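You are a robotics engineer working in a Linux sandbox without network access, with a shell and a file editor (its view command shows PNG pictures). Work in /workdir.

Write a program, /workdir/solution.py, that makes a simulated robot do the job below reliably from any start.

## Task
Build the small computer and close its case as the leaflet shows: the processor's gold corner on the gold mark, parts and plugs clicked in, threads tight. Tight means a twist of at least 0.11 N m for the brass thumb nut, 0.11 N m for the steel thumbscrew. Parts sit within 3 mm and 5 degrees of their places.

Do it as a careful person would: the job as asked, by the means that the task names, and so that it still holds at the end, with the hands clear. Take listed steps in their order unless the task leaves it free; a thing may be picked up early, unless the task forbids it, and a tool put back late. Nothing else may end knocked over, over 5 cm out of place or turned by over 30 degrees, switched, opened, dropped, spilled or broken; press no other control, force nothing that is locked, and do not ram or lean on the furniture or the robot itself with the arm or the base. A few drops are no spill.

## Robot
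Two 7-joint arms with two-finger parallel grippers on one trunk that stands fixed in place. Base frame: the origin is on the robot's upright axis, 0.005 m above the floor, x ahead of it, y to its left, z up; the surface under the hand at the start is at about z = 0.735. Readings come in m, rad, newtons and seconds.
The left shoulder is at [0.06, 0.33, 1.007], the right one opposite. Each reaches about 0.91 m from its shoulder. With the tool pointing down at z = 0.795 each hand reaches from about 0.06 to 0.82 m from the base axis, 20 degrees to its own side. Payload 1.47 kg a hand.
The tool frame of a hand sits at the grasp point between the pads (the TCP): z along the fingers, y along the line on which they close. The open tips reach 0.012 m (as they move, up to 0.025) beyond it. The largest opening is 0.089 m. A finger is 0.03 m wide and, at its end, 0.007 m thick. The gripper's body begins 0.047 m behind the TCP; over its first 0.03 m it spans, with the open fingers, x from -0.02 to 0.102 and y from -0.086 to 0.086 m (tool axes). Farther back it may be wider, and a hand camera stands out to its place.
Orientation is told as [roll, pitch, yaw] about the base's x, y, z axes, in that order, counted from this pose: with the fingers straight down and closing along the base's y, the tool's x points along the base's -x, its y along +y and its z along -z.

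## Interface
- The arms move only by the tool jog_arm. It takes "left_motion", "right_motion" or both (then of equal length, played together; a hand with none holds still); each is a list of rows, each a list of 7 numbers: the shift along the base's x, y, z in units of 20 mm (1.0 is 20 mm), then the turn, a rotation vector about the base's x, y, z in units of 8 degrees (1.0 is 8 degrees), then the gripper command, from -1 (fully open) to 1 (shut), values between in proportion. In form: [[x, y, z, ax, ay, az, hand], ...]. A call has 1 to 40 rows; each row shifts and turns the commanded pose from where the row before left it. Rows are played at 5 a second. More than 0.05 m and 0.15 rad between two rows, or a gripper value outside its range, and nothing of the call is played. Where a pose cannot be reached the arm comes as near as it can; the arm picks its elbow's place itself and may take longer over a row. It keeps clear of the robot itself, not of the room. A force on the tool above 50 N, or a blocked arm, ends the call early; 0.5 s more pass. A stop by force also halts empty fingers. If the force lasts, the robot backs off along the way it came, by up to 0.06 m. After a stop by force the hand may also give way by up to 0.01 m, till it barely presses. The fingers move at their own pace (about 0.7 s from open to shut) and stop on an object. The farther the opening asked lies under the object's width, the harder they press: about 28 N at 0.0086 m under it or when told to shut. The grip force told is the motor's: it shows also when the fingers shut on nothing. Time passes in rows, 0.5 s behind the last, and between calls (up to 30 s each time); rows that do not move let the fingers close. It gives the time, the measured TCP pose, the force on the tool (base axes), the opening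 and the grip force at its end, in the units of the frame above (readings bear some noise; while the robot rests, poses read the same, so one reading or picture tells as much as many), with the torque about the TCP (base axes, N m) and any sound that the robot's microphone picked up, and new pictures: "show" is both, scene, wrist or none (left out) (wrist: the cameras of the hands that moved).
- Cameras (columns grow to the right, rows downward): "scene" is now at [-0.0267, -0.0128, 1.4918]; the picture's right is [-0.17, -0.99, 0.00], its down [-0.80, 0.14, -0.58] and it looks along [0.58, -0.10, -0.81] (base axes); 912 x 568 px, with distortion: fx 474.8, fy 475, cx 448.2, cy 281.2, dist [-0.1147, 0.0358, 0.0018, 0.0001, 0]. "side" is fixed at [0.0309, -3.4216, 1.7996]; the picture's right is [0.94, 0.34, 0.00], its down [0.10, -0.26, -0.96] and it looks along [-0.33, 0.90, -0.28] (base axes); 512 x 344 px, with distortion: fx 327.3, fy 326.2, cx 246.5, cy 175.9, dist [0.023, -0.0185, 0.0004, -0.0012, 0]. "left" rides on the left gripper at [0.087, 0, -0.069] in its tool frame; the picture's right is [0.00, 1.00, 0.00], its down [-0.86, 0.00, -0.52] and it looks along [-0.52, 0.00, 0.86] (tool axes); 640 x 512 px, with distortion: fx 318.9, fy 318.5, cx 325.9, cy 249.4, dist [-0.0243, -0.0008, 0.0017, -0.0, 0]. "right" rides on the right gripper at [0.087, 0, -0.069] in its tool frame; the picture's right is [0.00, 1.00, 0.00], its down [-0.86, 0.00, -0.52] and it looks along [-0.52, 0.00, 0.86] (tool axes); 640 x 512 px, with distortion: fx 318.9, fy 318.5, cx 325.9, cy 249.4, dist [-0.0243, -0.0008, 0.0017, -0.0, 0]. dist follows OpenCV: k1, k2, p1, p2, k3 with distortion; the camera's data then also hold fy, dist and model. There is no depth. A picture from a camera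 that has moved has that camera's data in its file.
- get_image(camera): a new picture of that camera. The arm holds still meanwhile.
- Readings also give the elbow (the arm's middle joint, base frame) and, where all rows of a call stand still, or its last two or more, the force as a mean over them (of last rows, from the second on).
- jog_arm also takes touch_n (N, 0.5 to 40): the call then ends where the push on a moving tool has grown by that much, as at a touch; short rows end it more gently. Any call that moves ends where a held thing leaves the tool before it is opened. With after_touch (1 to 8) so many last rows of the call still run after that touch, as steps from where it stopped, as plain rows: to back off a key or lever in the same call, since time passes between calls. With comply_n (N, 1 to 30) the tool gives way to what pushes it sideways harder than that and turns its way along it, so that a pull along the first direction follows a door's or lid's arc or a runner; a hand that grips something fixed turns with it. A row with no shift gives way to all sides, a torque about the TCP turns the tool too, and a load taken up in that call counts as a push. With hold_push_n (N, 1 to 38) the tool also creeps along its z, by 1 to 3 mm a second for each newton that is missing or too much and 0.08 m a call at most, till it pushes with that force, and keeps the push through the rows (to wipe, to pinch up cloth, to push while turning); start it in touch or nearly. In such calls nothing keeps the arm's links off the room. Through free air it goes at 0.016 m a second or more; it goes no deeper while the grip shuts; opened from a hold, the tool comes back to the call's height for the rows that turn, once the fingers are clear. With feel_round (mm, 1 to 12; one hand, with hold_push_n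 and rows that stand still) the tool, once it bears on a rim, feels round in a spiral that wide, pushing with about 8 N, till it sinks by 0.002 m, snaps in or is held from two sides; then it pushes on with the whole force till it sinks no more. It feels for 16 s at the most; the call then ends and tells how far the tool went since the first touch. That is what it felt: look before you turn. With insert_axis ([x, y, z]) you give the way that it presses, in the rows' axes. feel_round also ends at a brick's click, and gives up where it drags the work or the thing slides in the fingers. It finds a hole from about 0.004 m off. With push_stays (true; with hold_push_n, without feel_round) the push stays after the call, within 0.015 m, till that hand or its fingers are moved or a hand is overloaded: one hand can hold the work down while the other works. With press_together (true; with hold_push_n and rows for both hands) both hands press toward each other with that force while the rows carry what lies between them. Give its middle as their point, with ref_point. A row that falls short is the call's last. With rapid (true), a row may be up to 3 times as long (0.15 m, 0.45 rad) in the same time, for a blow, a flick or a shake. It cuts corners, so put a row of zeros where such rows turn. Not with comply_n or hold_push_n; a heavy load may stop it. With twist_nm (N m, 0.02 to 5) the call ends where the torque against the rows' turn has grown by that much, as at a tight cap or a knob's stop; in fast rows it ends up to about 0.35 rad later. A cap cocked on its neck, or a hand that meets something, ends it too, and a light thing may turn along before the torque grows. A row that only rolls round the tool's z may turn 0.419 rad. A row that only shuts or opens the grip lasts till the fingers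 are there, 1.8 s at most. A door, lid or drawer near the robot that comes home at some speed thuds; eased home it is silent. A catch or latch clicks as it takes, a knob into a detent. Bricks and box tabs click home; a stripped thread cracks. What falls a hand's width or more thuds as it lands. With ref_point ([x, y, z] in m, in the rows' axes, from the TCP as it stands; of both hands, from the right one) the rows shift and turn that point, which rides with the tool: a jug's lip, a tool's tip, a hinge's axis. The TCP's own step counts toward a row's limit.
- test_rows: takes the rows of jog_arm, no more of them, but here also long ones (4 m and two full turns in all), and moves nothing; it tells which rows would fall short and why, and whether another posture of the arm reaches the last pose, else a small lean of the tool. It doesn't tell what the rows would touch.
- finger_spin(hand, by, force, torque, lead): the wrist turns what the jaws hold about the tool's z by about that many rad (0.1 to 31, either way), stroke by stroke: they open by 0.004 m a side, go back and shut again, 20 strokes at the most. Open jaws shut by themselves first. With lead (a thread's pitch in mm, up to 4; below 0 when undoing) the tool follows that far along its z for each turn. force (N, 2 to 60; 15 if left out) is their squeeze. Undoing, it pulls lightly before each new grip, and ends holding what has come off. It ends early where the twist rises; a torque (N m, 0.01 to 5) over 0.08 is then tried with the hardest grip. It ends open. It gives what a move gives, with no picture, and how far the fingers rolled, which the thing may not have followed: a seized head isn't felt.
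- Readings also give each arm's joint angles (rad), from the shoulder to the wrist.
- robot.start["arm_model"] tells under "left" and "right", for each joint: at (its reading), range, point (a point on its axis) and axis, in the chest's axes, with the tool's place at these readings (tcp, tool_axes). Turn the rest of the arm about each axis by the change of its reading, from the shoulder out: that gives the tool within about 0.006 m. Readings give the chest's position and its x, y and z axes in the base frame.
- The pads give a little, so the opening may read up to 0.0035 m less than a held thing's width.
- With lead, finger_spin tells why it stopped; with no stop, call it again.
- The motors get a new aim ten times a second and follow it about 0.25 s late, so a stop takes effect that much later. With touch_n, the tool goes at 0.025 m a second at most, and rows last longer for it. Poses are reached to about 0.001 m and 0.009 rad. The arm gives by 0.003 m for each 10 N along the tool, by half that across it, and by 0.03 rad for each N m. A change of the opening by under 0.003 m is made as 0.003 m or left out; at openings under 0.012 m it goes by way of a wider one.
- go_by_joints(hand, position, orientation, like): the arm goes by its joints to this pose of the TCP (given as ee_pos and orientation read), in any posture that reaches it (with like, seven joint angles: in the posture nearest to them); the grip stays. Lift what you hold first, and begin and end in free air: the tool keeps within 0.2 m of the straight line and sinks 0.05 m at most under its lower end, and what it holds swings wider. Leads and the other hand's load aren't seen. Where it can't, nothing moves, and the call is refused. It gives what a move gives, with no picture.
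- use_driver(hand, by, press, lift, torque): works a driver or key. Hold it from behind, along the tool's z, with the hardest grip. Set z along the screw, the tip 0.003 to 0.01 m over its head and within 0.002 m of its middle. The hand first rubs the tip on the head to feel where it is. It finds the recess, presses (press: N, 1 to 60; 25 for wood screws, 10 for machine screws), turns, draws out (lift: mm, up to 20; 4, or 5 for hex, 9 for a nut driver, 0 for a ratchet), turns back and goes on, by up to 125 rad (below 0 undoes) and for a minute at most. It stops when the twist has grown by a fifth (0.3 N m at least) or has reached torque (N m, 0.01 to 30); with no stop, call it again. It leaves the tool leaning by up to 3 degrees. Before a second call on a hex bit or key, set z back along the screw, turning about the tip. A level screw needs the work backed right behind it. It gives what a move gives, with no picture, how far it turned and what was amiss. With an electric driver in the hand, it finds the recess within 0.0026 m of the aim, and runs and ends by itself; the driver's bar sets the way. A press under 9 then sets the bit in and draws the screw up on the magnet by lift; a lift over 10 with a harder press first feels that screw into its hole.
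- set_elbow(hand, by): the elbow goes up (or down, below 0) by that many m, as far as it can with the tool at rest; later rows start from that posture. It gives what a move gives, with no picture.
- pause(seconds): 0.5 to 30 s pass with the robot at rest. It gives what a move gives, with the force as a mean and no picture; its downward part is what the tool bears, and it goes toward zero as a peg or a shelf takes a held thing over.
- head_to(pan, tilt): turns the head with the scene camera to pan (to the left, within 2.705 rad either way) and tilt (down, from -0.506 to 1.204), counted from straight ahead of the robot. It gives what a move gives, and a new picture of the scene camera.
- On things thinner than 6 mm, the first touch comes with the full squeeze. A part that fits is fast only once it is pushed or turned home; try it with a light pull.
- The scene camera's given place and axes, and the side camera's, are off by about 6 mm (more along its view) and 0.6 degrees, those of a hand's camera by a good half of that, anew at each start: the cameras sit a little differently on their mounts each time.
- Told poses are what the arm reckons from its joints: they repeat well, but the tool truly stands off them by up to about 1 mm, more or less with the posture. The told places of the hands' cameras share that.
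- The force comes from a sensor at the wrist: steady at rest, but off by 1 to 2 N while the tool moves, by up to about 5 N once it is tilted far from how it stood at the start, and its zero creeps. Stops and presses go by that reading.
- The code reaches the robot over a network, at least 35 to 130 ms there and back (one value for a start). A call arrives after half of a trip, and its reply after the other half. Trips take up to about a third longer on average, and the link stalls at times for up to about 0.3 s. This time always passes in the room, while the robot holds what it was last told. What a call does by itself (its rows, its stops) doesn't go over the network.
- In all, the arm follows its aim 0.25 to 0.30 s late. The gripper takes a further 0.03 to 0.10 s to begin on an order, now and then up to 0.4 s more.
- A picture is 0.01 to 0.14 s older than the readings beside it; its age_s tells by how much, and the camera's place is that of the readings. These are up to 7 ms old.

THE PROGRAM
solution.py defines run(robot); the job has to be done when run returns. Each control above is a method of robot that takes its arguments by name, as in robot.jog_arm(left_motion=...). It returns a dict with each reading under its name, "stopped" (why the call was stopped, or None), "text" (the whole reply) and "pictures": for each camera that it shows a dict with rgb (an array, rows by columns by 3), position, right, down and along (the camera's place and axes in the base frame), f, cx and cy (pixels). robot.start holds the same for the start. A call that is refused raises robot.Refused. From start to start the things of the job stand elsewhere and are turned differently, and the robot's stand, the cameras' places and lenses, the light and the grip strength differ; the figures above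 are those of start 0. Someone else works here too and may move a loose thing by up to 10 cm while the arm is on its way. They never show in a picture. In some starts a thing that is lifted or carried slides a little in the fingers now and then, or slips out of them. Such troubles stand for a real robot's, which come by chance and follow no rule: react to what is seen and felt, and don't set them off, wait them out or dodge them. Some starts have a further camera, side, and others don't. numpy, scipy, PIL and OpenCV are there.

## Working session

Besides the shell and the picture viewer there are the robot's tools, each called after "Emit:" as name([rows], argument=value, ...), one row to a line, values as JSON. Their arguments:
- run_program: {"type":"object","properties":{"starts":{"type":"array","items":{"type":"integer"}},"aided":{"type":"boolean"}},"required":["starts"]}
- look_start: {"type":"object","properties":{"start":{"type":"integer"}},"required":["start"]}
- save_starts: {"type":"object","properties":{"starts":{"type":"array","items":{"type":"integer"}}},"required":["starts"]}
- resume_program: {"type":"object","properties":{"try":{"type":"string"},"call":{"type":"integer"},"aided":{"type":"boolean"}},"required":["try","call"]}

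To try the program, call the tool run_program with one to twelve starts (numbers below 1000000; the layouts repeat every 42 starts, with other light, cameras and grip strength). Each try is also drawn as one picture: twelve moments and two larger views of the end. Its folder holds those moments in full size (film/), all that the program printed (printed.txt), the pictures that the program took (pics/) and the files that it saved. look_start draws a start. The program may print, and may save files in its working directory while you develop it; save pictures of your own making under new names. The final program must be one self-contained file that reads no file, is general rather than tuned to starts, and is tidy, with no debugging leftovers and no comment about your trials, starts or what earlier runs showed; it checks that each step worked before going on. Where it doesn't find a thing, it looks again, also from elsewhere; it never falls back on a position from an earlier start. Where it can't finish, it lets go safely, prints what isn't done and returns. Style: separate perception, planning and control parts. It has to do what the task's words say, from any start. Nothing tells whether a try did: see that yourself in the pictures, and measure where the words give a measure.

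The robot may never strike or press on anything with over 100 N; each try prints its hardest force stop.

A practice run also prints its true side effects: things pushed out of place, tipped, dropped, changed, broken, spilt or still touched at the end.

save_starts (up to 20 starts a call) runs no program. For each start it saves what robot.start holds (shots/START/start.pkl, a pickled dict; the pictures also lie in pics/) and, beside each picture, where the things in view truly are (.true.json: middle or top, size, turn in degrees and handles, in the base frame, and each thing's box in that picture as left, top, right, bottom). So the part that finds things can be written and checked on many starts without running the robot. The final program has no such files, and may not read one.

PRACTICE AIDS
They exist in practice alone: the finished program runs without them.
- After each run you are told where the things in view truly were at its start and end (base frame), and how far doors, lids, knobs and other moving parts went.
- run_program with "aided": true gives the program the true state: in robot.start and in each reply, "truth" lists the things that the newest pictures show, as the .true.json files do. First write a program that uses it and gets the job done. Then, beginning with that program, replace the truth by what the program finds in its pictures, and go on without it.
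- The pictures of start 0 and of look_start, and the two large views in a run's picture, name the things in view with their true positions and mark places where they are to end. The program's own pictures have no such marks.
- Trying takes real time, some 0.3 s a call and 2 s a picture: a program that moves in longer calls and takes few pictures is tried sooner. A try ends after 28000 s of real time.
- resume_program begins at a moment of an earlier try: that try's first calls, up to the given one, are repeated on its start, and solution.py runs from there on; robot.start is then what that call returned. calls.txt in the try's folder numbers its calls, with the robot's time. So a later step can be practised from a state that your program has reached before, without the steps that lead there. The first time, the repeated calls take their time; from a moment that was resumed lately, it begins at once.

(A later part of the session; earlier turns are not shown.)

```bash
cd /workdir && cat src/s_skills.py
```

```text
ATTEMPTS = 16
LEEWAY = 1.8 * MM  # how well the height of a held part is known
TIGHT = 0.16       # N m
LEAD_PULL = 8      # N, the most that a plug may pull on its lead
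LEAST_STROKES, MOST_STROKES, STROKE_ANGLES = 6, 60, np.linspace(0, STROKE, 15)
CASE_GRIP, CASE_DRAW = pinch((-112, -25, 19), -Z, X, 2)[0], 0.037
BOARD_TOUCH = pinch((-78, 35, BOARD_TOP), -Z, Y, 0)[0]
CELL_ROLLS = [20 * DEG] * 22  # the round cell clicks in only one way up
WIDE_STATIONS = (-0.15, -0.5), (0.15, -0.17), (0.15, 0.17), (-0.15, 0.5)  # camera places, as shares of its height
CLOSE_STATIONS = (-0.1, -0.2), (-0.1, 0.2), (0.2, 0)


@dataclass
class Overview:
    """A hand's views of the bench from when a part still lay at a pose."""
    part: Part = None
    T: np.ndarray = None
    hand: Hand = None
    views: list = ()
    lifted: bool = False


class Builder:
    """The skills of the two hands. Each one checks its result and raises Failed if that is amiss."""

    def __init__(self, robot):
        readings = dict(robot.start)
        self.hands = [Hand(robot, side, readings) for side in ("left", "right")]
        self.scene = Scene(parts_in_order())
        self.planner = Planner(self.scene, self.hands)
        self.search_distances = itertools.cycle((0.38, 0.3, 0.5))
        self.overview, self.case_drawn = Overview(), False

    def look(self, hand):
        return hand.look(self.planner.partner(hand))

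    def look_at_case(self, *hands):
        """A view by each hand, with the arms' errors taken out by the look of the case."""
        for hand in hands:
            hand.correct(inverse(hand.error))
        views = [self.look(hand) for hand in hands]
        for hand, view, change in zip(hands, views, self.scene.anchor(views)):
            hand.correct(change)
            view.correct(change)
        return views

    def rise(self, hand):
        """Lifts a hand until it is clear of everything."""
        clear = self.planner.way_up(hand)
        if gap(clear, hand.aim)[0] > 0:
            hand.glide(clear, rest=0)

    def go(self, hand, *poses):
        """Brings a hand to the first pose from above, in a posture that suits the later ones too."""
        self.rise(hand)
        if not self.planner.partner(hand).part:
            self.park(self.planner.partner(hand))
        route = self.planner.route(hand, poses)
        if not route:
            self.park(hand)
            route = self.planner.route(hand, poses)
        if not route:
            self.planner.failures.append((hand, poses[:2][-1]))
            raise Failed(f"the {hand.side} arm has no free way")
        hand.swing(*route)
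        if gap(hand.aim, poses[0])[0] > 0.003:
            hand.glide(poses[0], **({"touch_n": 8} if hand.part else {}))

    def carry(self, hand, goal, then):
        """Takes the held part to a goal, from where the tool will go on through other poses."""
        self.park(self.planner.partner(hand))
        way = self.planner.carrying(hand.part, hand.part.T, goal)
        if not way:
            return self.go(hand, goal @ hand.grip.T, *then)
        hand.glide(*(T @ hand.grip.T for T in way), pace=0.08, **({} if hand.part.meeting is None else {"touch_n": LEAD_PULL}))

    def is_parked(self, hand):
        return gap(hand.T, self.planner.parking(hand))[0] < 0.03

    def park(self, hand):
        if not self.is_parked(hand):
            self.rise(hand)
            hand.swing(*self.planner.route(hand, [self.planner.parking(hand)]) or ())

    def prepare_to_view(self, hand):
        self.park(self.planner.partner(hand))
        self.rise(hand)
        hand.set_opening(0)

    def view_from(self, hand, target, sights):
        """A view from the first of some sights that the hand gets to, in a list that is empty if it gets to none."""
        self.rise(hand)
        route = self.planner.route_to_see(hand, target, sights)
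        hand.swing(*route)
        return [self.look(hand)] if route else []

    def view_from_above(self, hand, target, distance):
        sights = [(bearing(180, tilt), distance + further, [bearing(side)])
                  for further in (0, 0.06) for tilt in (0, 15, 30) for side in (0, -50, 50)]
        return self.view_from(hand, target, sights)

    def view_bench(self, hand, distance=0.45):
        """Views of the hand's half of the bench."""
        self.prepare_to_view(hand)
        inner, outer = (0.1, 0.4) if hand.side == "left" else (-0.16, -0.42)
        return [view for x, y in ((-0.17, outer), (0.14, outer), (0.19, inner), (-0.17, inner))
                for view in self.view_from_above(hand, apply(self.scene.case.T, (x, y, 0)), distance)]

    def view_case(self, hand):
        """Views of the case from all sides."""
        yaw, side, views = yaw_of(self.scene.case.T) / DEG, 1 if hand.side == "left" else -1, []
        for azimuth, tilt, toward in ((180, 30, 60), (90, 30, 0), (0, 15, 0), (-90, 15, -90), (150, 30, -135)):
            sights = [(bearing(yaw + side * azimuth, tilt * share), distance, [bearing(yaw + side * toward * share)])
                      for share in (1, 0.6) for distance in (0.27, 0.31, 0.35, 0.39)]
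            views += self.view_from(hand, apply(self.scene.case.T, (0, 0.02, 0.02)), sights)
        return views

    def view_under_hood(self, hand):
        """Views into the open side of the hood, while that stands on the bench."""
        T = self.scene.hood.T
        sights = [(bearing(yaw_of(T) / DEG, tilt), distance, [-Z, T[:3, 1], -T[:3, 1]]) for tilt in (55, 40) for distance in (0.32, 0.42)]
        return [view for y in (-0.09, 0.09) if not self.scene.hood.seated for view in self.view_from(hand, apply(T, (0.05, y, 0)), sights)]

    def view_touching(self, hand):
        """A view of the case while the finger tips touch its board: it ties the camera to the fingers."""
        T = self.scene.case.T @ BOARD_TOUCH.T
        self.go(hand, backward(T, 0.012), T)
        touched = hand.touch(-Z * 0.02, 2.5, 0.006)
        view = self.look(hand)
        view.touch = apply(hand.T, Z * tip_reach(0)) if touched else None
        return view

    def survey(self):
        """Finds the case, calibrates both cameras on it and finds everything else."""
        left, scene = self.hands[0], self.scene
        self.park(self.hands[1])
        left.set_opening(0)
        if not any(scene.find_case(self.view_from_above(left, np.array((x, y, BENCH_HEIGHT)), 0.45))
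                   for x, y in ((0.52, 0.05), (0.6, -0.05), (0.42, 0), (0.55, 0.15))):
            raise Failed("the case was not found")
        views = [view for hand in self.hands for view in self.view_bench(hand) + self.view_case(hand)]
        if not scene.calibrate(views, (7, 7, 8), (0.3, 0.3, 2)):
            raise Failed("the cameras could not be calibrated")
        if not scene.find_fixtures(views):
            views += [view for hand in self.hands for view in self.view_bench(hand, 0.55)]
            if not scene.find_fixtures(views):
                raise Failed("the hood or a holder was not found")
        scene.calibrate(views + [self.view_touching(hand) for hand in self.hands[::-1]], 1.5, 0.2)
        for part in sorted(scene.parts, key=lambda part: -np.prod(part.bounds.half)):
            if part.T is None:
                scene.find(part, views)
            elif part.shape is PROCESSOR:
                scene.orient(part, views)

    def view_round(self, point, height, stations=CLOSE_STATIONS, hand=None):
        """Views from stations above and round a place on the bench, by the nearer hand unless one is named."""
        hand = hand or self.hands[int(point[1] < 0)]
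        self.prepare_to_view(hand)
        return [view for place in point[:2] + height * np.array(stations)
                for view in self.view_from_above(hand, np.r_[place, self.scene.level], height)]

    def take_overview(self, hand, part):
        """Looks at the bench before a part is first lifted, so that the part can be traced if it falls."""
        last = self.overview
        if part is self.scene.hood:
            self.overview = Overview()
        elif last.part is not part or not last.lifted and np.any(np.greater(gap(last.T, part.T), (0.006, 0.2))):
            views = self.view_round((part.centre + self.scene.case.centre) / 2, 0.45, WIDE_STATIONS, hand)
            self.overview = Overview(part, part.T, hand, views)

    def find_in(self, part, views, trace=None):
        """Finds a part in some views, after a closer look if they leave a doubt; tells whether it was found."""
        merit = self.scene.find(part, views, trace)
        if LEAST_MERIT < merit < SURE_MERIT:
            merit = self.scene.find(part, views + self.view_round(part.centre, 0.24 + part.size), trace)
        return merit > LEAST_MERIT

    def track_down(self, part):
        """Looks for a part where the bench has changed since the overview; tells whether it was found."""
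        hand, pairs = self.overview.hand, []
        self.prepare_to_view(hand)
        for earlier in self.overview.views:
            route = self.planner.reach(hand).route(hand.joints, earlier.joints, hand.trail)
            if route:
                hand.swing(*route)
                pairs.append((self.look(hand), earlier))
        trace = Trace(part, self.overview.T, pairs, self.scene.bench.placed, self.scene.scenery(part))
        views = [view for view, _ in pairs] + [view for spot in trace.spots for view in self.view_round(spot, 0.28 + part.size)]
        note_trace(self, part, pairs, views)  #DEV
        return self.find_in(part, views, trace)

    def search(self, part, views=()):
        """Looks for a part that is not where it was thought to be: by its trace, round that place, then all over the bench."""
        part.home, part.origin = part.home or part.origin, None
        scene, views = self.scene, list(views)
        if self.overview.part is part and self.overview.lifted and self.track_down(part):
            return
        if part.T is not None:
            views += self.view_round(part.centre, 0.33 + part.size)
            if part is scene.hood and not part.home and scene.find_near(part, [flat_pose(*part.T[:2, 3], scene.level, yaw_of(part.T))], 90, views):
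                part.astray = False
                return
            if scene.find(part, views) > SURE_MERIT:
                return
        distance = next(self.search_distances)
        views += [view for hand in self.hands for view in self.view_bench(hand, distance) + self.view_under_hood(hand)]
        part.astray = not self.find_in(part, views)
        if part.astray:
            part.misses.clear()
            raise Failed(f"the {part.name} was not found")

    def confirm_neighbours(self, part):
        """Looks whether the loose parts beside a part lie where they were seen; those that do not are forgotten."""
        near = [other for other in self.scene.loose_parts() if other is not part and other.placed.distance(part.centre) < part.size + 0.03]
        views = near and self.view_round(part.centre, 0.28 + part.size)
        for other in near:
            if self.scene.follow_resting(other, views) < 0.35 or other.placed.clearance(part.placed) < -0.004:
                other.T = None
        return all(other.T is not None for other in near)

    def back_off(self, hand, part, reason):
        """Gives up a grasp, and notes that it failed."""
        self.planner.failures.append((hand, hand.aim))
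        part.misses.append(part.T)
        part.astray = True
        hand.jog([backward(hand.aim, APPROACH)], touch_n=7)
        raise Failed(reason)

    def grasp(self, stance, part):
        """Goes in along the fingers, shuts them and checks that they hold the part."""
        hand, T = stance.hand, stance.tool(part.T)
        hand.glide(stance.tool(part.T, 0.035), rest=0)
        for deeper in (0, 0.002):
            if hand.touch((stance.tool(part.T, -deeper) - hand.aim)[:3, 3], 6, 0.02) and gap(hand.T, T)[0] > 0.003:
                self.back_off(hand, part, "the fingers met something")
            hand.set_opening(0)
            if max(-0.004, MM - stance.grip.width) < hand.width - stance.grip.width < 0.002:
                break
            hand.set_opening(stance.opening)
        else:
            self.back_off(hand, part, "the fingers missed it")
        centred = twist_between(T, hand.T) * (1, 0, 1, 0, 1, 0)
        hand.part, hand.grip, hand.fumbles = part, Grip(twisted(stance.grip.T, centred), stance.grip.width), 0
        part.origin, part.home = part.home, None

    def lift(self, hand, height):
        """Lifts the held part with a light pull. If it does not come, it is on its thread already or else it is let go."""
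        part, low = hand.part, hand.aim
        part.engaged = False
        if hand.jog([shift(z=height) @ low], touch_n=14)["stopped"]:
            hand.jog([low], pace=0.03)
            part.engaged = part.pitch and self.scene.is_in_place(part, 0.008, 0.4)
            if not part.engaged:
                hand.let_go(min(hand.width + 0.008, WIDEST))
                self.back_off(hand, part, f"the {part.name} is caught")

    def pick(self, part, plan):
        """Picks a part up after a close look, in the stance that `plan` gives; tells that stance."""
        views = []
        for least_support, leeway in ((0.44, 0.004), (0.4, 0.004), (0, 0.006), (0, 0.012)):
            if part.T is None or part.astray:
                self.search(part, views)
            stance, planned = plan(), part.T
            if stance is None:
                part.astray = True
                part.misses.append(part.T)
                if not part.home and part is not self.scene.hood and self.confirm_neighbours(part):
                    self.drag(part)
                self.planner.graze = min(self.planner.graze + 0.5 * MM, 2 * MM)
                raise Failed(f"the fingers have no room to take the {part.name}")
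            hand, T = stance.hand, stance.tool(part.T)
            log("  pick", hand.side, [*part.grips, *part.spare_grips, stance.grip].index(stance.grip), "cost %.2f width %.1f open %.1f" % (stance.cost, stance.grip.width * 1e3, stance.opening * 1e3), pp(T))  #DEV
            self.take_overview(hand, part)
            self.rise(hand)
            hand.set_opening(stance.opening)
            self.go(hand, backward(T, APPROACH), T, *stance.later)
            views = [self.look(hand)]
            part.astray = self.scene.follow_resting(part, views) <= least_support * (not part.home)
            if not part.astray:
                self.scene.orient(part, views)
            if not part.astray and np.all(np.less(gap(planned, part.T), (leeway, 0.15))):
                self.grasp(stance, part)
                self.overview.lifted, self.planner.graze = True, 0.0
                self.lift(hand, 0.01 if stance.later else 0.03)
                return stance
        raise Failed(f"it could not be told where the {part.name} lies")

    def lay_down(self, hand):
        """Lowers the held part until it touches, and lets it go."""
        hand.touch(-Z * 0.25, 2.5, 0.008)
< truncated lines 291-368 >
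... SET_ASIDE_COST + 1 and now <= later + 1 or later > max(CRAMPED_COST, now + 1):
            any_grip = dict.fromkeys(planner.costs_to_seat(screw), 0)
            self.set_aside(self.pick(screw, lambda: planner.picking(screw, any_grip)).hand)

    def make_room(self, part):
        """Clears the way to a part. Before the hood goes on, that is tried for the screws."""
        if part is not self.scene.hood:
            self.locate(self.scene.hood)
            self.locate(part)
            self.move_hood_from(part)
        elif part.attempts < 0.7 * ATTEMPTS:
            for screw in self.scene.parts[-2:]:
                self.locate(screw)
                self.move_from_case(screw)

    def see_held(self, hand, views):
        """Finds how the part sits in the fingers, if the views show that; the cell mirrors its surroundings and cannot be told there."""
        if hand.part.shape is not CELL:
            self.scene.follow_held(hand.part, views, hand.T @ shift(z=0.015))
        self.scene.orient(hand.part, views)
        hand.grip = Grip(inverse(hand.part.T) @ hand.T, hand.grip.width)

    def hand_over(self, giver, costs):
        """Passes the held part to the other hand, or sets it aside if that cannot take it."""
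        part, taker = giver.part, self.planner.partner(giver)
        self.see_held(giver, [self.look(giver)])
        takings = sorted(self.planner.takings(part, giver, giver.grip, costs), key=lambda taking: taking.cost)[:6]
        meetings = [(*self.planner.meeting(giver, taking), taking) for taking in takings]
        meeting, cost, taking = min(meetings, key=lambda option: option[1] + option[2].cost, default=(None, np.inf, None))
        if not np.isfinite(cost):
            self.set_aside(giver)
            return self.planner.failures.append((giver, giver.aim))
        log("  hand over", (*part.grips, *part.spare_grips).index(taking.grip), "cost %.2f + %.2f" % (taking.cost, cost), pp(meeting @ giver.grip.T), pp(taking.tool(meeting)))  #DEV
        self.carry(giver, meeting, [meeting @ giver.grip.backed(APPROACH)])
        self.rise(taker)
        taker.set_opening(taking.opening)
        later = self.planner.carrying(part, part.T, self.scene.case.T @ part.seat)
        self.go(taker, taking.tool(part.T, 0.035) @ shift(z=-0.075), *map(taking.tool, [part.T, *later]))
        taker.glide(taking.tool(part.T, 0.035))
        self.see_held(giver, [self.look(giver)])
        if part.shape is not CELL:
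            view = self.look(taker)
            self.scene.follow(part, [view], (1.2, 1.2, 0.5), 0.7, facing(unit(part.centre - view.eye), Z, part.centre), (3, 3, 2, 1, 1, 1))
        if gap(meeting, part.T)[1] > 20 * DEG:
            raise Failed(f"the {part.name} is held otherwise than it seemed")
        self.grasp(taking, part)
        giver.let_go(min(giver.grip.width + GIVING_SLACK, WIDEST))
        giver.jog([backward(giver.aim, 2 * APPROACH)])
        if part.shape is PROCESSOR:
            self.scene.orient(part, [self.look(taker)])
            taker.grip = Grip(inverse(part.T) @ taker.T, taker.grip.width)

    def line_up(self, hand, place):
        """Brings the held part close over its place in the case, as both cameras see it."""
        part, watcher = hand.part, self.planner.partner(hand)
        self.rise(watcher)
        watcher.set_opening(0)
        watcher.swing(*self.planner.route_to_watch(hand))
        log("  watch", "NOWATCH" * int(self.is_parked(watcher)))  #DEV
        for _ in range(3):
            self.see_held(hand, self.look_at_case(hand, watcher))
            error = twist_between(self.scene.case.T @ place, part.T)
            log("  over seat", tw(self.scene.case.T @ place, part.T))  #DEV
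            if gap(self.scene.case.T @ place, part.T)[1] > 15 * DEG:
                raise Failed(f"the {part.name} is held otherwise than it seemed")
            if np.hypot(*error[:2]) < 0.003 and np.linalg.norm(error[3:5]) < 3 * DEG:
                break
            hand.glide(shift(z=part.depth + HOVER) @ self.scene.case.T @ place @ hand.grip.T, touch_n=9)
        hand.glide(shift(z=part.depth + 0.002) @ self.scene.case.T @ place @ hand.grip.T, pace=0.02, rest=2)

    def lower(self, hand, seat, zero):
        """Lowers the held part until it rests in its seat. Where it sticks it is wiggled ever wider; past the rim it is also pushed."""
        part, home = hand.part, seat @ hand.grip.T
        rim, floor = home[2, 3] + part.depth - LEEWAY, home[2, 3] + part.rest + part.drop + LEEWAY
        lowest, free = np.inf, True
        for radius in np.array((0, 0.6, 1.2, 1.8, 2.6)) * MM:
            if radius:
                hand.wiggle(shift(z=(hand.T - home)[2, 3]) @ home, radius)
                free, lowest = hand.T[2, 3] < lowest - 0.8 * MM, min(lowest, hand.T[2, 3])
                log("  wiggled %.1f" % (radius * 1e3), tw(seat, part.T), hand._reading("moment"))  #DEV
                hand.ease()
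            if free and lowest > floor:
                hand.touch(Z * ((home - hand.T)[2, 3] - 0.003), 3, 0.006 + part.depth / 20)
                lowest = min(lowest, hand.T[2, 3])
                log("  down?", tw(seat, part.T))  #DEV
            if part.clicks and lowest < rim + MM * bool(radius):
                lowest = min(lowest, self.press(hand, zero, home[2, 3] - 0.002, 22))
            if hand.clicked or lowest < floor and (radius > MM or lowest < rim and part.meeting is None and part.shape is not SCREW):
                return
        hand.glide(shift(z=part.depth + HOVER) @ home, pace=0.03)
        raise Failed(f"the {part.name} did not go into its seat")

    def press(self, hand, zero, floor, most):
        """Presses down, harder step by step, until there is a click or the tool has sunk to a height; tells how low it got."""
        force = 7
        while force <= most and not hand.clicked and hand.T[2, 3] > floor:
            before = hand.T[2, 3]
            hand.bear_down(force, zero)
            log("    pressed", force, hand.force - zero, hand._reading("moment"), "sank %.1f" % ((before - hand.T[2, 3]) * 1e3), "over floor %.1f" % ((hand.T[2, 3] - floor) * 1e3), hand.clicked)  #DEV
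            force += 5 * (hand.T[2, 3] > before - 1.2 * MM)
        lowest = hand.T[2, 3]
        hand.ease()
        return lowest

    def roll(self, hand, seat, angle):
        """Turns the cell by an angle in its holder."""
        middle = seat @ shift(*hand.part.middle)
        upright = min((seat @ grip.T for grip in hand.part.grips[2:]), key=lambda T: gap(T, hand.T)[1])
        back, forth = (middle @ turn(X * side * angle / 2) @ inverse(middle) @ upright for side in (-1, 1))
        hand.set_opening(0.012)
        hand.glide(back, rest=0)
        if not hand.clicked:
            hand.set_opening(0)
            hand.glide(shift(z=0.004) @ back, shift(z=0.004) @ forth)

    def click_in(self, hand, seat, zero):
        """Presses the held part home and tells whether it clicked. If not, it must rest squarely and be fit for a press on its top."""
        part = hand.part
        for angle in itertools.takewhile(lambda _: not hand.clicked, [0] + CELL_ROLLS * (part.shape is CELL)):
            if angle:
                self.roll(hand, seat, angle)
            self.press(hand, zero, hand.T[2, 3] - 0.006, part.most)
        if not hand.clicked:
            part.T = resting = shift(z=part.rest) @ seat
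            self.see_held(hand, [self.look(each) for each in self.hands])
            if not part.presses or np.any(np.greater(gap(resting, part.T), (0.0025, 3.5 * DEG))):
                hand.touch(Z * part.depth, 5, 0.01)
                hand.ease()
                if not hand.clicked:
                    raise Failed(f"the {part.name} did not click in")
        return hand.clicked

    def withdraw(self, hand, part):
        """Lifts the opened fingers off a part. A plug's lead may hang on them, so they first slide out from under it."""
        if part.meeting is None:
            return hand.glide(shift(z=0.04) @ hand.aim, pace=0.05)
        low = hand.aim
        for x, y in ((-20, 0), (-35, 0), (-35, -6), (10, 0), (-45, 0)):
            hand.jog([shift(*self.scene.case.T[:3, :3] @ (x, y, 3) * MM) @ low], touch_n=7)
            if not hand.touch(Z * 0.06, 4, 0.025):
                return
            hand.jog([shift(z=low[2, 3] - hand.aim[2, 3]) @ hand.aim], touch_n=7)
        raise Stuck("the lead is caught on the fingers")

    def press_home(self, part):
        """Clicks in a part that rests in its seat, with the finger tips on its top; tells whether it clicked."""
        stance = self.planner.pressing(part)
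        if stance is None:
            return False
        hand, T = stance.hand, stance.tool(self.scene.case.T @ part.seat)
        self.rise(hand)
        hand.set_opening(stance.grip.width)
        self.go(hand, shift(z=0.012) @ T, T)
        zero, hand.clicked = hand.force, False
        hand.touch(-Z * 0.015, 3, 0.01)
        log("  top at", tw(T, hand.T))  #DEV
        if (hand.T - T)[2, 3] < part.rest + 2 * LEEWAY:
            self.press(hand, zero, hand.T[2, 3] - 0.007, part.most)
        hand.glide(shift(z=0.03) @ hand.aim, pace=0.05)
        return hand.clicked

    def start_thread(self, hand):
        """Turns the held part onto its thread, and tries with a light pull whether that holds it."""
        hand.jog([hand.loaded(hand.part.T @ turn(-Z * angle) @ hand.grip.T, 3 * Z) for angle in STROKE_ANGLES])
        hand.ease()
        low = hand.aim
        if not hand.touch(Z * 0.008, 4, 0.01):
            raise Failed(f"the {hand.part.name} did not take its thread")
        hand.jog([low], pace=0.03)

    def screw_down(self, hand, seat):
        """Starts the thread, then turns stroke by stroke with a new grip on its axis; tells whether it ran down and ended tight."""
        part = hand.part
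        self.park(self.planner.partner(hand))
        self.start_thread(hand)
        log("  started", tw(seat, part.T))  #DEV
        axes = [facing(seat[:3, 2], side * hand.T[:3, 0], seat[:3, 3]) for side in (1, -1)]
        axis, grip = min(itertools.product(axes, part.grips), key=lambda pair: gap(pair[0] @ pair[1].T, hand.T)[1] + 0.01 * pair[1].cost)
        arc, stops = [axis @ turn(Z * angle) @ grip.T for angle in STROKE_ANGLES], []
        log("  centre by", tw(hand.T, arc[0]))  #DEV
        while len(stops) < MOST_STROKES and stops[-2:] != [True, True]:
            hand.set_opening(grip.width + 0.008)
            hand.glide(*(T for T in arc if gap(T, arc[-1])[1] < gap(hand.T, arc[-1])[1]), rest=0)
            hand.set_opening(0)
            m0 = hand._reading("moment")  #DEV
            stops.append(hand.jog(arc[-2::-1], rest=0, twist_nm=TIGHT)["short"])
            log("  stroke", len(stops), stops[-1], "turned %.2f" % gap(hand.T, arc[-1])[1], "F", hand.force, "M", m0, hand._reading("moment") - m0)  #DEV
        hand.let_go(grip.width + 0.008)
        return LEAST_STROKES * (not part.engaged) < len(stops) < MOST_STROKES

    def check_seat(self, part, place):
        """Whether a part that was let go is seen to lie in its place."""
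        views = self.look_at_case(*(hand for hand in self.hands if not self.is_parked(hand)))
        part.T = self.scene.case.T @ place
        support = self.scene.follow(part, views, 1, 1)
        if part.shape is PROCESSOR:
            self.scene.orient(part, views)
        log("  RESULT", part.name, tw(self.scene.case.T @ place, part.T))  #DEV
        return support > 0.4 and self.scene.is_in_place(part)

    def put_in(self, stance):
        """Sets the held part into its seat, fastens it there and checks that."""
        hand, part, case = stance.hand, stance.hand.part, self.scene.case
        place = part.seat @ stance.twin
        log("  seat", "cost %.2f open %.1f" % (stance.cost, stance.opening * 1e3), pp(case.T @ place @ hand.grip.T))  #DEV
        if not part.engaged:
            self.carry(hand, case.T @ shift(-part.standoff, 0, part.depth + HOVER) @ place, [stance.tool(case.T @ part.seat), *stance.later])
            self.line_up(hand, place)
        seat, zero, hand.clicked, part.origin = case.T @ place, hand.force, False, ("case", shift(z=part.rest / 2) @ place)
        if not part.engaged:
            self.lower(hand, seat, zero)
        log("  FELT", part.name, tw(seat, part.T))  #DEV
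        part.seated = self.screw_down(hand, seat) if part.pitch else part.clicks and self.click_in(hand, seat, zero)
        hand.let_go(min(stance.opening, hand.grip.width + 0.012))
        self.withdraw(hand, part)
        in_place = self.check_seat(part, place)
        if not part.rest:
            part.seated = in_place
        elif part.clicks and not hand.clicked:
            part.seated = False
            part.seated = self.press_home(part)
        if not part.seated:
            part.astray = True
            self.scene.orient(part, [], doubted=self.scene.is_in_place(part, 0.005))
            raise Failed(f"the {part.name} is not fast in its seat")
        self.park(self.planner.partner(hand))

    def take_stock(self, part):
        """Makes sure of what the hands hold after a failure, and of where a part is."""
        for hand in self.hands:
            if hand.part:
                hand.fumbles += 1
                hand.set_opening(0)
                self.lift(hand, 0.01)
            if hand.part and (hand.part is not part or hand.fumbles > (2 if self.planner.is_free(part) else ATTEMPTS)):
                self.set_aside(hand)
        if any(hand.part for hand in self.hands):
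            part.astray = False
        elif not part.seated and (part.T is None or part.astray):
            self.search(part)
            part.seated = not part.rest and self.scene.is_in_place(part)

    def bring_in(self, part):
        """Takes a part to its seat, from where it lies or from the hand that has it."""
        if not any(hand.part for hand in self.hands):
            self.make_room(part)
        costs = self.planner.costs_to_seat(part)
        for _ in range(5):
            hand = next((hand for hand in self.hands if hand.part), None) or self.pick(part, lambda: self.planner.picking(part, costs)).hand
            stance = self.planner.seating(part, hand, hand.grip)
            if stance:
                return self.put_in(stance)
            self.hand_over(hand, costs)
        raise Failed(f"no grip was found that can seat the {part.name}")

    def install(self, part):
        part.attempts += 1
        self.take_stock(part)
        if not part.seated:
            self.bring_in(part)
        part.home, part.astray = ("case", self.scene.nearest_place(part)), False
        self.scene.move(self.scene.case, self.scene.case.T)
        self.planner.failures.clear()

    def stand_clear(self):
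        """Lays down whatever is still held and takes both hands away."""
        for hand in self.hands:
            if hand.part:
                self.set_aside(hand)
        for hand in self.hands:
            self.park(hand)
```

```bash
cd /workdir && sed -n 288,372p src/s_skills.py; cat src/t_job.py
```

```text
    def lay_down(self, hand):
        """Lowers the held part until it touches, and lets it go."""
        hand.touch(-Z * 0.25, 2.5, 0.008)
        hand.let_go(min(hand.grip.width + 0.014, WIDEST))
        hand.jog([backward(hand.aim, APPROACH)], touch_n=7)

    def set_aside(self, hand):
        """Lays the held part down in a free place on the bench, a plug in its berth, or else where it is."""
        part, planner, case = hand.part, self.planner, self.scene.case.T
        if planner.is_free(part):
            self.rise(hand)
            T = planner.free_place(hand)
            if T is not None:
                self.go(hand, shift(z=0.015) @ T @ hand.grip.T, T @ hand.grip.T)
        elif part.meeting is not None:
            way = planner.carrying(part, part.T, case @ part.meeting) if gap(part.T, case @ part.berth)[0] > 0.03 else []
            way += [shift(z=0.008) @ case @ part.berth] * planner.can_lay(hand, case @ part.berth)
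            hand.jog([T @ hand.grip.T for T in way], touch_n=LEAD_PULL)
        log("  set aside", pp(hand.T))  #DEV
        self.lay_down(hand)
        part.astray, part.origin = True, None

    def drag(self, part):
        """Drags a loose part toward the open, with the finger tips pressed lightly on its top."""
        stance = self.planner.dragging(part)
        if stance:
            hand, T = stance.hand, stance.tool(part.T)
            step = (stance.later[0] - T)[:3, 3]
            log("  nudge", hand.side, pp(T), step * 1e3)  #DEV
            self.rise(hand)
            hand.set_opening(0)
            self.go(hand, backward(T, 0.02), T, *stance.later)
            zero = hand.force
            if hand.touch(T[:3, 2] * 0.026, 2.5, 0.01):
                hand.bear_down(4, zero)
                hand.touch(step, 12, 0.02)
                part.T = shift(*step) @ part.T
            hand.jog([backward(hand.aim, APPROACH)], touch_n=7)

    def draw_case(self):
        """Slides the case a little toward the robot, by its front wall."""
        hand, case = self.hands[1], self.scene.case
        T, self.case_drawn, self.overview = case.T @ CASE_GRIP.T, True, Overview()
        log("  draw case")  #DEV
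        self.rise(hand)
        hand.set_opening(0.014)
        self.go(hand, backward(T, 0.035), T)
        self.look_at_case(hand)
        if not hand.touch((T - hand.aim)[:3, 3], 6, 0.02):
            hand.set_opening(0)
            hand.jog([case.T @ shift(x=-CASE_DRAW) @ CASE_GRIP.T], pace=0.02)
            hand.ease()
            self.scene.move(case, case.T @ shift(x=(hand.T - T)[:3, 3] @ case.T[:3, 0]))
            hand.set_opening(0.014)
        hand.glide(backward(hand.aim, APPROACH))
        self.scene.follow(case, self.view_case(hand), (2, 2, 0), (0, 0, 0.7))

    def locate(self, part):
        """Makes sure of where a part lies, and draws the case off it if it is caught behind that."""
        hood = self.scene.hood
        if part.T is None or part.astray:
            self.search(part)
        if self.scene.is_behind_case(part) and not (self.case_drawn or hood.seated):
            if self.planner.picking_cost(part, hood.T) > DESPERATE_COST:
                self.draw_case()

    def move_hood_from(self, part):
        """Moves the hood if it stands over a part or too close to it."""
        planner, hood = self.planner, self.scene.hood
        if not hood.seated and HOOD_BULK.at(hood.T).distance(part.centre) < 0.12:
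            cost = planner.picking_cost(part, hood.T)
            if cost > (DESPERATE_COST if part.home else CRAMPED_COST - 1) and cost > planner.picking_cost(part, shift(y=-1) @ hood.T) + 1:
                stance = self.pick(hood, lambda: planner.hood_removal(part))
                stance.hand.glide(*stance.later, pace=0.08)
                self.lay_down(stance.hand)

    def move_from_case(self, screw):
        """Sets a screw aside if it would be hard to get at beside the closed case."""
        planner, hood = self.planner, self.scene.hood
        now, later = (planner.picking_cost(screw, T) for T in (hood.T, self.scene.case.T @ hood.seat))
        if later > SET_ASIDE_COST + 1 and now <= later + 1 or later > max(CRAMPED_COST, now + 1):
            any_grip = dict.fromkeys(planner.costs_to_seat(screw), 0)
            self.set_aside(self.pick(screw, lambda: planner.picking(screw, any_grip)).hand)

    def make_room(self, part):
SETBACKS = Failed, ValueError, IndexError, cv2.error  # the last three come of views that show nothing of use


def persist(skill, *arguments):
    """Tries a skill until it works; if it never does, the last failure stands."""
    for attempts_left in reversed(range(ATTEMPTS)):
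        try:
            return skill(*arguments)
        except SETBACKS:
            log("FAILED", traceback.format_exc(0 if isinstance(sys.exc_info()[1], Failed) else 9).strip())  #DEV
            if not attempts_left:
                raise


def run(robot):
    builder = Builder(robot)
    try:
        try:
            persist(builder.survey)
            for part in builder.scene.parts:
                persist(builder.install, part)
        except SETBACKS as failure:
            print(f"Gave up, as {failure}.")
        persist(builder.stand_clear)
    except (*SETBACKS, Stuck) as failure:
        print(f"The hands stay where they are, as {failure}.")
    missing = [part.name for part in builder.scene.parts if not part.seated]
    print(f"Not done: {', '.join(missing)}." if missing else "The computer is built and its case is closed.")
```

```bash
cd /workdir && cat src/n_grasps.py
```

```text
APPROACH = 0.055
HOVER = 0.008
HAND_OVER_COST, SET_ASIDE_COST = 3.0, 11.0
CRAMPED_COST, DESPERATE_COST = 9.0, 15.0
STROKE = 1.6  # rad of one turning stroke on a thread
HOOD_LIFT, HOOD_TURNING_PLACE = 0.14, (0.56, -0.33)
GIVING_SLACK, TAKING_SLACK = 0.012, 0.018


@dataclass(eq=False)
class Stance:
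    """How a hand stands to a part, and the opening that leaves its fingers room there."""
    hand: "Hand"
    grip: Grip
    twin: np.ndarray
    opening: float
    cost: float
    later: list = ()

    def tool(self, part_pose, back=0.0):
        return part_pose @ self.twin @ self.grip.backed(back)


def cheapest(stances):
    return min((stance for stance in stances if np.isfinite(stance.cost)), key=lambda stance: stance.cost, default=None)


def backward(T, distance):
    return T @ shift(z=-distance)


def upward(T, distance):
    return shift(z=1.3 * distance) @ T


def finger_room(poses, width, scenery):
    """The opening for a grip that passes through some tool poses, and a cost that grows as the room shrinks."""
    scenery = scenery[np.linalg.norm(scenery.centre - poses[0][:3, 3], axis=1) < scenery.radius + 0.3]

    def free(opening, nudge=np.eye(4)):
        return all(gripper_shape(min(opening, WIDEST)).at(nudge @ T).clearance(scenery, 0.002) > 0.2 * MM for T in poses)

    slacks = list(itertools.takewhile(lambda slack: free(width + slack), np.array((0, 3, 5, 8, 12, 18, 26)) * MM))
    if len(slacks) < 2:
        return WIDEST, np.inf
    sideways = unit(np.cross(poses[0][:3, 1], Z))
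    blocked = sum(not free(width + slacks[-1] / 2, shift(*sideways * step * MM)) for step in (-4, -1.5, 1.5, 4))
    return min(width + min(slacks[-1], MM + 0.65 * slacks[-1]), WIDEST), 0.15 * (7 - len(slacks)) ** 2 + 0.5 * blocked ** 2


def waists(part):
    """Places where a part as it lies has two opposite faces side by side: the middle, the way across and the width."""
    shape, up, found = part.shape[part.shape.hard], part.T[2, :3], {}
    for i in np.argsort(-np.prod(shape.half, 1))[:3]:
        R, half, centre = shape.R[i], shape.half[i], shape.centre[i]
        closings = list(R.T)
        if shape.round[i]:
            level = unit(np.cross(R[:, 2], up + 0.01 * R[:, 0]))
            closings[:2] = axis_rotations(R[:, 2], np.array((0, -12, 12, -24, 24, -60, 60, 90)) * DEG) @ level
        top, along = centre + up * (0.999 - shape[[i]].cast(centre + up, -up[None])[0]), R[:, half.argmax()] * half.max()
        places = [centre, top] + [centre + share * along for share in (-0.7, 0.7) if half.max() > 0.012]
        for closing, place in itertools.product((way for way in closings if abs(way @ up) < 0.55), places):
            (near, _, facing_near), (far, _, facing_far) = (shape.cast(place + side * closing, -side * closing[None]) for side in (1, -1))
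            if min(facing_near[0] @ closing, -facing_far[0] @ closing) > 0.98 and 2 - near[0] - far[0] < WIDEST - 0.01:
                middle = place + closing * (far - near) / 2
                found[tuple(np.r_[middle * 400, np.abs(closing) * 20, closing @ up * 20].round())] = middle, closing, 2 - near[0] - far[0]
    return found.values()


def loose_grips(part, scenery):
    """Grips from above that have room on a part as it lies, with the deepest bite for each way of standing to it."""
    up = part.T[2, :3]
    scenery = scenery[np.linalg.norm(scenery.centre - part.T[:3, 3], axis=1) < scenery.radius + 0.25].at(inverse(part.T))
    for (middle, closing, width), lean, aside in itertools.product(waists(part), (0, -0.25, 0.25, -0.45, 0.45, -0.65, 0.65), (0, -12, 12)):
        along = unit(closing * (closing @ up) - up + lean * np.cross(closing, up))
        lever = np.linalg.norm(np.cross(middle - part.middle, up))
        for bite in (14, 8, 4, 2.5, 1.5):
            tips = middle / MM + bite * along + aside * np.cross(closing, along)
            grips = [grip for grip in pinch(tips, along, closing, round(width / MM, 1), 3 / min(bite, 15 - abs(aside)) + 30 * lever + abs(lean))
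                     if all(gripper_shape(grip.width + slack).at(grip.T).clearance(scenery, 0.002) > 0.2 * MM for slack in (3 * MM, 0))]
            if grips and gripper_shape(grips[0].width + 1.5 * MM).at(grips[0].T).clearance(part.shape, 0.002) > 0.5 * MM:
                yield from grips
                break


@functools.lru_cache(200)
def second_grips(part, grip):
    """The grips that have room on a part beside a first one: each with its twin, its opening and a cost for little room."""
    def swept(width, slack):
        opened = gripper_shape(min(width + slack, WIDEST))
        return Shape.join([gripper_shape(width), opened, opened.at(shift(z=-0.025))])

    holding, found = swept(grip.width, GIVING_SLACK).at(grip.T), []
    for new in (*part.grips, *part.spare_grips):
        taking = swept(new.width, TAKING_SLACK).at(new.T)
        for twin in (twin for twin in part.twins if (twin @ new.T)[:3, 2] @ grip.T[:3, 2] < 0.3):
            room = taking.at(twin).clearance(holding, 0.005)
            if room > -0.5 * MM:
                found.append((new, twin, min(new.width + TAKING_SLACK, WIDEST), 4 * max(0, 1.5 - room / MM) - 50 * room))
    return found


class Planner:
    """Chooses grips, viewpoints and routes for the hands as they stand in the scene."""

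    def __init__(self, scene, hands):
        self.scene, self.hands = scene, hands
        self.failures = []  # the hands and tool poses at which a step went wrong
        self.graze = 0.0    # by how much the fingers may overlap the scenery, once they have found no room
        self.parked = {hand: Reach(hand.kinematics, scene.obstacles()).posture([self.parking(hand)])[0] for hand in hands}

    @staticmethod
    def parking(hand):
        return facing(-Z, X, (0.4, 0.34 if hand.side == "left" else -0.43, 1.13))

    def partner(self, hand):
        return self.hands[hand is self.hands[0]]

    def blame(self, hand, T):
        """A cost that makes a hand stand otherwise where a step has gone wrong before."""
        return sum(1 + (gap(T, tool)[1] < 0.1) for other, tool in self.failures if other is hand and gap(T, tool)[0] < 0.12)

    def reach(self, hand, partner_joints=None, without=None, hands_meet=False, load=None):
        partner = self.partner(hand)
        places, radii = Reach(partner.kinematics, None, load=partner.load).balls(partner.joints if partner_joints is None else partner_joints)
        count = len(partner.kinematics.ball_radii if hands_meet else radii)
        return Reach(hand.kinematics, self.scene.obstacles(hand.part, without), (places[:, :count], radii[:count]), load or hand.load)

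    def route(self, hand, poses):
        """Postures that lead to above the first pose, in a posture that suits them all; None if there are none."""
        reach = self.reach(hand, hands_meet=bool(self.partner(hand).part))
        joints, cost = reach.posture([reach.above(poses[0]), *poses], hand.joints)
        return self.reach(hand).route(hand.joints, joints, hand.trail) if np.isfinite(cost) else None

    def is_free(self, part):
        """Whether a part can be swung about with the arm."""
        return part.meeting is None and part is not self.scene.hood and not part.engaged

    def carrying(self, part, start, end):
        """The poses through which a plug or the hood is carried straight; none for parts that swing with the arm."""
        if part.meeting is not None:
            return [shift(*self.scene.case.T[:3, :3] @ part.detour * MM) @ halfway(start, end), end]
        if part is not self.scene.hood:
            return []
        height, yaw = self.scene.level + HOOD_LIFT, wrap(yaw_of(end) - yaw_of(start))
        turning = [flat_pose(*HOOD_TURNING_PLACE, height, yaw_of(start) + angle) for angle in np.linspace(0, yaw, 6)]
        nearer = shift(*self.scene.case.T[:3, 0] * min(0, 0.62 - start[0, 3])) @ start
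        return [shift(z=0.04) @ start] + [shift(z=height - T[2, 3]) @ T for T in (nearer, *turning, end)] + [end]

    def stances(self, part, part_pose, hand, grip, way_out, carried=(), twins=None):
        """A stance for each twin of a part at a pose; `way_out` gives the tool's pose before or after."""
        scenery = self.scene.finger_obstacles(part, self.graze)
        load = None if grip in part.presses else part.bounds.at(inverse(grip.T))
        reach = self.reach(hand, self.parked[self.partner(hand)], part, load=load)
        for twin in twins or part.twins:
            T, *later = (pose @ twin @ grip.T for pose in (part_pose, *carried))
            if T[2, 2] < -0.3:
                opening, cost = finger_room([T, way_out(T, 0.02), way_out(T, APPROACH), *later], grip.width, scenery)
                if np.isfinite(cost):
                    cost += reach.posture([reach.above(way_out(T, APPROACH)), T, *later])[1]
                    yield Stance(hand, grip, twin, opening, cost + self.blame(hand, T) + 0.1 * grip.cost, later)

    def seating(self, part, hand, grip):
        """The best stance for setting a part into its seat with a grip."""
        if part.pitch and (grip.T[2, 2] > -0.87 or abs(grip.T[2, 1]) > 0.1):
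            return None
        seat = self.scene.case.T @ shift(z=part.drop) @ part.seat
        further = [seat @ turn(-Z * STROKE * share) for share in (0.5, 1) if part.pitch]
        if part.meeting is not None and not hand.part:
            further = self.carrying(part, seat, self.scene.case.T @ part.meeting)
        return cheapest(self.stances(part, seat, hand, grip, upward, further))

    def pressing(self, part):
        """The best stance for pressing on the top of a part that rests in its seat."""
        return cheapest(stance for hand, grip in itertools.product(self.hands, part.presses)
                        for stance in self.stances(part, self.scene.case.T @ part.seat, hand, grip, upward))

    def can_lay(self, hand, T):
        """Whether the hand can bring its part to a pose from above."""
        return bool(cheapest(self.stances(hand.part, shift(z=0.002) @ T, hand, hand.grip, upward, twins=hand.part.twins[:1])))

    def free_place(self, hand):
        """A pose at which the held part touches the bench in a free place, or None. It is turned otherwise after each failure."""
        part, scene = hand.part, self.scene
        spots = apply(scene.case.T, [(x, y, 0.02) for x in np.arange(-0.17, 0.16, 0.03) for y in np.arange(-0.5, 0.52, 0.03)])
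        room = scene.obstacles(part, scene.bench).distance(spots) - part.size
        attitude = hand.aim if hand.aim[2, 2] < -0.7 else facing(-Z, X)
        for spot in spots[np.argsort(0.05 * np.linalg.norm(spots - hand.aim[:3, 3], axis=1) - np.minimum(room, 0.06))[:40]]:
            for way in turns(4):
                lying = pose((turn(Z * len(self.failures)) @ way @ attitude)[:3, :3], spot) @ inverse(hand.grip.T)
                lowest = Shape.join([part.shape, gripper_shape(hand.grip.width).at(hand.grip.T)]).at(lying).corners()[:, 2].min()
                lying = shift(z=scene.level - lowest) @ lying
                if self.can_lay(hand, lying):
                    return lying
        return None

    def takings(self, part, giver, grip, costs):
        """The stances in which the other hand can take a part from a grip, with the costs from there on."""
        taker = self.partner(giver)
        if part.meeting is not None and giver.side == "left":
            return []
        return [Stance(taker, new, twin, opening, HAND_OVER_COST + new.cost + costs[taker, new] + cost)
                for new, twin, opening, cost in second_grips(part, grip) if np.isfinite(costs[taker, new])]

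    def costs_to_seat(self, part):
        """For each hand and grip, the cost of getting the part seated from there, by hand-overs if need be."""
        costs = {}
        for hand, grip in itertools.product(self.hands, (*part.grips, *part.spare_grips)):
            seating = self.seating(part, hand, grip) if grip in part.grips else None
            costs[hand, grip] = seating.cost if seating else np.inf
        for _ in range(2 if part.spare_grips else 0):
            costs = {key: min([cost, *(stance.cost for stance in self.takings(part, *key, costs))]) for key, cost in costs.items()}
        return costs

    def picking(self, part, costs):
        """The stance in which to pick a part up: with its own grips if they have room, else with any that has."""
        def rated(hand, grip, onward, twins):
            for stance in self.stances(part, part.T, hand, grip, backward, carried, twins):
                stance.cost += grip.cost + onward + 3 * abs(stance.tool(part.T)[2, 1])
                yield stance

        carried = self.carrying(part, part.T, self.scene.case.T @ (part.seat if part.meeting is None else part.meeting))
        twins = CELL_TURNS if part.shape is CELL and not part.home else part.twins
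        best = cheapest(stance for key, cost in costs.items() if np.isfinite(cost) for stance in rated(*key, cost, twins))
        if part is self.scene.hood or best and best.cost < (SET_ASIDE_COST + 2 if carried else CRAMPED_COST - 1):
            return best
        scenery = self.scene.finger_obstacles(part, self.graze)
        grips = sorted(loose_grips(part, scenery), key=lambda grip: grip.cost + finger_room([part.T @ grip.T], grip.width, scenery)[1])
        loose = (stance for grip in grips for hand in self.hands for stance in rated(hand, grip, 1, part.twins[:1]) if np.isfinite(stance.cost))
        for count, stance in enumerate(itertools.islice(loose, 720 // len(part.twins))):
            if not best or stance.cost < best.cost:
                ways = [self.seating(part, stance.hand, stance.grip), *self.takings(part, stance.hand, stance.grip, costs)]
                stance.cost += min([SET_ASIDE_COST - 1, *(way.cost for way in ways if way)])
                best = cheapest([stance, best or stance])
            if count > 60 and best.cost < CRAMPED_COST:
                break
        return best

    def dragging(self, part):
        """The stance for dragging a part by its top, a little way to where it has more room."""
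        scene, placed = self.scene, part.placed
        scenery, points = scene.scenery(part, scene.bench), placed.inner_points(100)[0]
        length = max(part.T[:3, :3].T * part.bounds.half.T * (1, 1, 0), key=np.linalg.norm)
        overlap = min(0, placed.clearance(scenery)) - 2.5 * MM

        def is_open(step):
            return (scene.bench.placed.distance(np.r_[(part.centre + 2 * step)[:2], scene.level]) < MM
                    and all(placed.at(shift(*share * step)).clearance(scenery) > overlap for share in (0.25, 0.5, 0.75, 1)))

        steps = [distance * way[:3, :3] @ unit(length) for distance in (0.045, 0.02) for way in turns(16)]
        steps.sort(key=lambda step: -np.minimum(scenery.distance(points + step + 0.012 * Z), 0.04).mean())
        places = [part.centre + share * length for share in (0, -0.5, 0.5)]
        tops = [place + Z * (1 - min(2, *placed.cast(place + Z, -Z[None])[0])) for place in places]
        for step, top in itertools.product(filter(is_open, steps), (top for top in tops if top[2] > scene.level)):
            frame = inverse(part.T) @ facing(Z, step, top)
            grips = [Grip(frame @ grip.T, 0, 10 * grip.cost) for closing in (X, Y) for grip in top_pinch(0 * Z, closing, 0)]
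            stance = cheapest(stance for hand, grip in itertools.product(self.hands, grips)
                              for stance in self.stances(part, part.T, hand, grip, backward, [shift(*step) @ part.T], part.twins[:1]))
            if stance:
                return stance
        return None

    def picking_cost(self, part, hood_pose):
        """What it would cost to pick a part up and seat it if the hood stood at that pose."""
        hood = self.scene.hood
        hood.T, actual = hood_pose, hood.T
        stance, hood.T = self.picking(part, self.costs_to_seat(part)), actual
        return stance.cost if stance else np.inf

    def hood_removal(self, part):
        """The stance for taking the hood to a free place right of the case, away from a part."""
        hood, scenery = self.scene.hood, self.scene.scenery(self.scene.hood, self.scene.bench)
        places = [self.scene.case.T @ flat_pose(x, y, 0, yaw * DEG)
                  for x, y, yaw in itertools.product((0, 0.05, -0.05, 0.1, 0.16), (-0.43, -0.47, -0.39, -0.32), (-90, 90))]
        free = [shift(z=0.012) @ T for T in places if HOOD_BULK.at(T).clearance(scenery) > 0.015]
        free.sort(key=lambda T: -min(HOOD_BULK.at(T).distance(part.centre), 0.1))
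        return cheapest(stance for T in free[:8] for grip in hood.grips
                        for stance in self.stances(hood, hood.T, self.hands[1], grip, backward, self.carrying(hood, hood.T, T)))

    def way_up(self, hand):
        """The pose above a hand at which it is clear of everything: drawn toward the shoulder if it is out of reach."""
        reach, inward = self.reach(hand), unit((hand.kinematics.shoulder - hand.aim[:3, 3]) * (1, 1, 0))
        poses = (reach.above(shift(*inward * distance) @ hand.aim) for distance in (0, 0.015, 0.03, 0.06))
        return next((T for T in poses if len(hand.kinematics.postures(T))), hand.aim)

    def meeting_poses(self, giver, taken, reach):
        """Poses in free air at which the held part could pass to a second tool pose in its frame, each with a cost."""
        given = giver.grip.T
        spread = facing(unit(given[:3, 2] - taken[:3, 2]), given[:3, 2] + taken[:3, 2] + 0.01 * given[:3, 0], giver.part.middle)
        toward_taker = facing(-Y if giver.side == "left" else Y, -Z) @ inverse(spread)
        rolls = (0, -35, 35) if given[:3, 2] @ taken[:3, 2] > -0.9 else (0, -90, 90, 180)
        for (y, cost), yaw, roll in itertools.product(((0.2, 0), (0.08, 0.3)), (0, -35, 35), rolls):
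            T = shift(*apply(self.scene.case.T, (-0.05, y, 0.06))) @ turn(Z * yaw * DEG) @ turn(Y * roll * DEG) @ toward_taker
            T = max((reach.above(T @ tool) @ inverse(tool) for tool in (given, taken)), key=lambda raised: raised[2, 3])
            yield T, cost + 4 * (T[2, 3] - self.scene.level)

    def meeting(self, giver, taking):
        """The pose at which a part is best handed over, and its cost."""
        part, taken, case = giver.part, taking.tool(np.eye(4)), self.scene.case.T
        alone, best = Reach(giver.kinematics, self.scene.obstacles(part), load=giver.load), (None, np.inf)
        for T, surcharge in self.meeting_poses(giver, taken, alone) if part.meeting is None else [(case @ part.meeting, 0)]:
            joints, cost = alone.posture([T @ giver.grip.T, backward(T @ giver.grip.T, APPROACH)], giver.joints)
            cost += surcharge + self.blame(giver, T @ giver.grip.T) + self.blame(taking.hand, T @ taken)
            if cost < best[1]:
                beside, before = self.reach(taking.hand, joints, part, hands_meet=True), backward(T @ taken, 2 * APPROACH)
                way = [beside.above(before), before, *(later @ taken for later in (T, *self.carrying(part, T, case @ part.seat)))]
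                best = min(best, (T, cost + beside.posture(way)[1]), key=lambda option: option[1])
        return best

    def route_to_see(self, hand, target, sights):
        """A route to the first of some sights of a target (direction, distance, camera sides) that the hand can get to."""
        partner = self.partner(hand)
        raised = Reach(partner.kinematics, self.scene.obstacles()).posture([shift(z=0.04) @ partner.aim], partner.joints, 20)[0]
        reach = self.reach(hand, None if raised is None else np.array([partner.joints, raised]))
        for direction, distance, sides in sights:
            poses = [T for T in (tool_to_see(target, direction, distance, side) for side in sides) if reach.hand_room(T) > 0.022]
            joints, cost, T = min(((*reach.posture([T], hand.joints, backhand=0), T) for T in poses), key=lambda option: option[1], default=(0, np.inf, 0))
            if cost < 1.3 and reach.room(joints).min() > 0.018:
                route = reach.route(hand.joints, joints, hand.trail, roundabout=False)
                if route:
                    return route
        return []

    def route_to_watch(self, holder):
        """A route to where the other hand's camera best tells where a held part is."""
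        part, hand = holder.part, self.partner(holder)
        foot = part.T @ shift(z=part.depth / 2)
        scenery = Shape.join([self.scene.scenery(part), gripper_shape(holder.width).at(holder.T)])
        target, nearest = apply(part.T, part.middle * (1, 1, 0.5)), 0.19 + part.size

        def information(camera):
            edges = Edges(View.imagined(camera), part.placed, scenery, 3 + 30 * part.size)
            J = edges.jacobian(foot) * np.repeat((MM, DEG), 3) * edges.weight[:, None]
            return J.T @ J

        def doubt(direction):
            variances = np.diag(np.linalg.inv(known + information(facing(-direction, Z, target + direction * nearest))))
            crossing = max(0, (unit(holder.kinematics.shoulder - target) - unit(hand.kinematics.shoulder - target)) @ direction)
            return variances @ (1, 1, 0.3, 0.1, 0.1, 0) * (1 + 6 * crossing)

        known = information(holder.T @ CAMERA_ON_TOOL) + np.eye(6)
        directions = [bearing(azimuth, tilt) for azimuth in range(0, 360, 30) for tilt in (40, 58)]
        sights = [(value * (nearest + further) ** 2, direction, nearest + further)
                  for direction, value in zip(directions, map(doubt, directions)) for further in (0, 0.04, 0.09)]
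        return self.route_to_see(hand, target, [(direction, distance, [side * unit(np.cross(Z, direction)) - Z for side in (0, -1, 1, -9, 9)])
                                                for _, direction, distance in sorted(sights, key=lambda sight: sight[0])])
```

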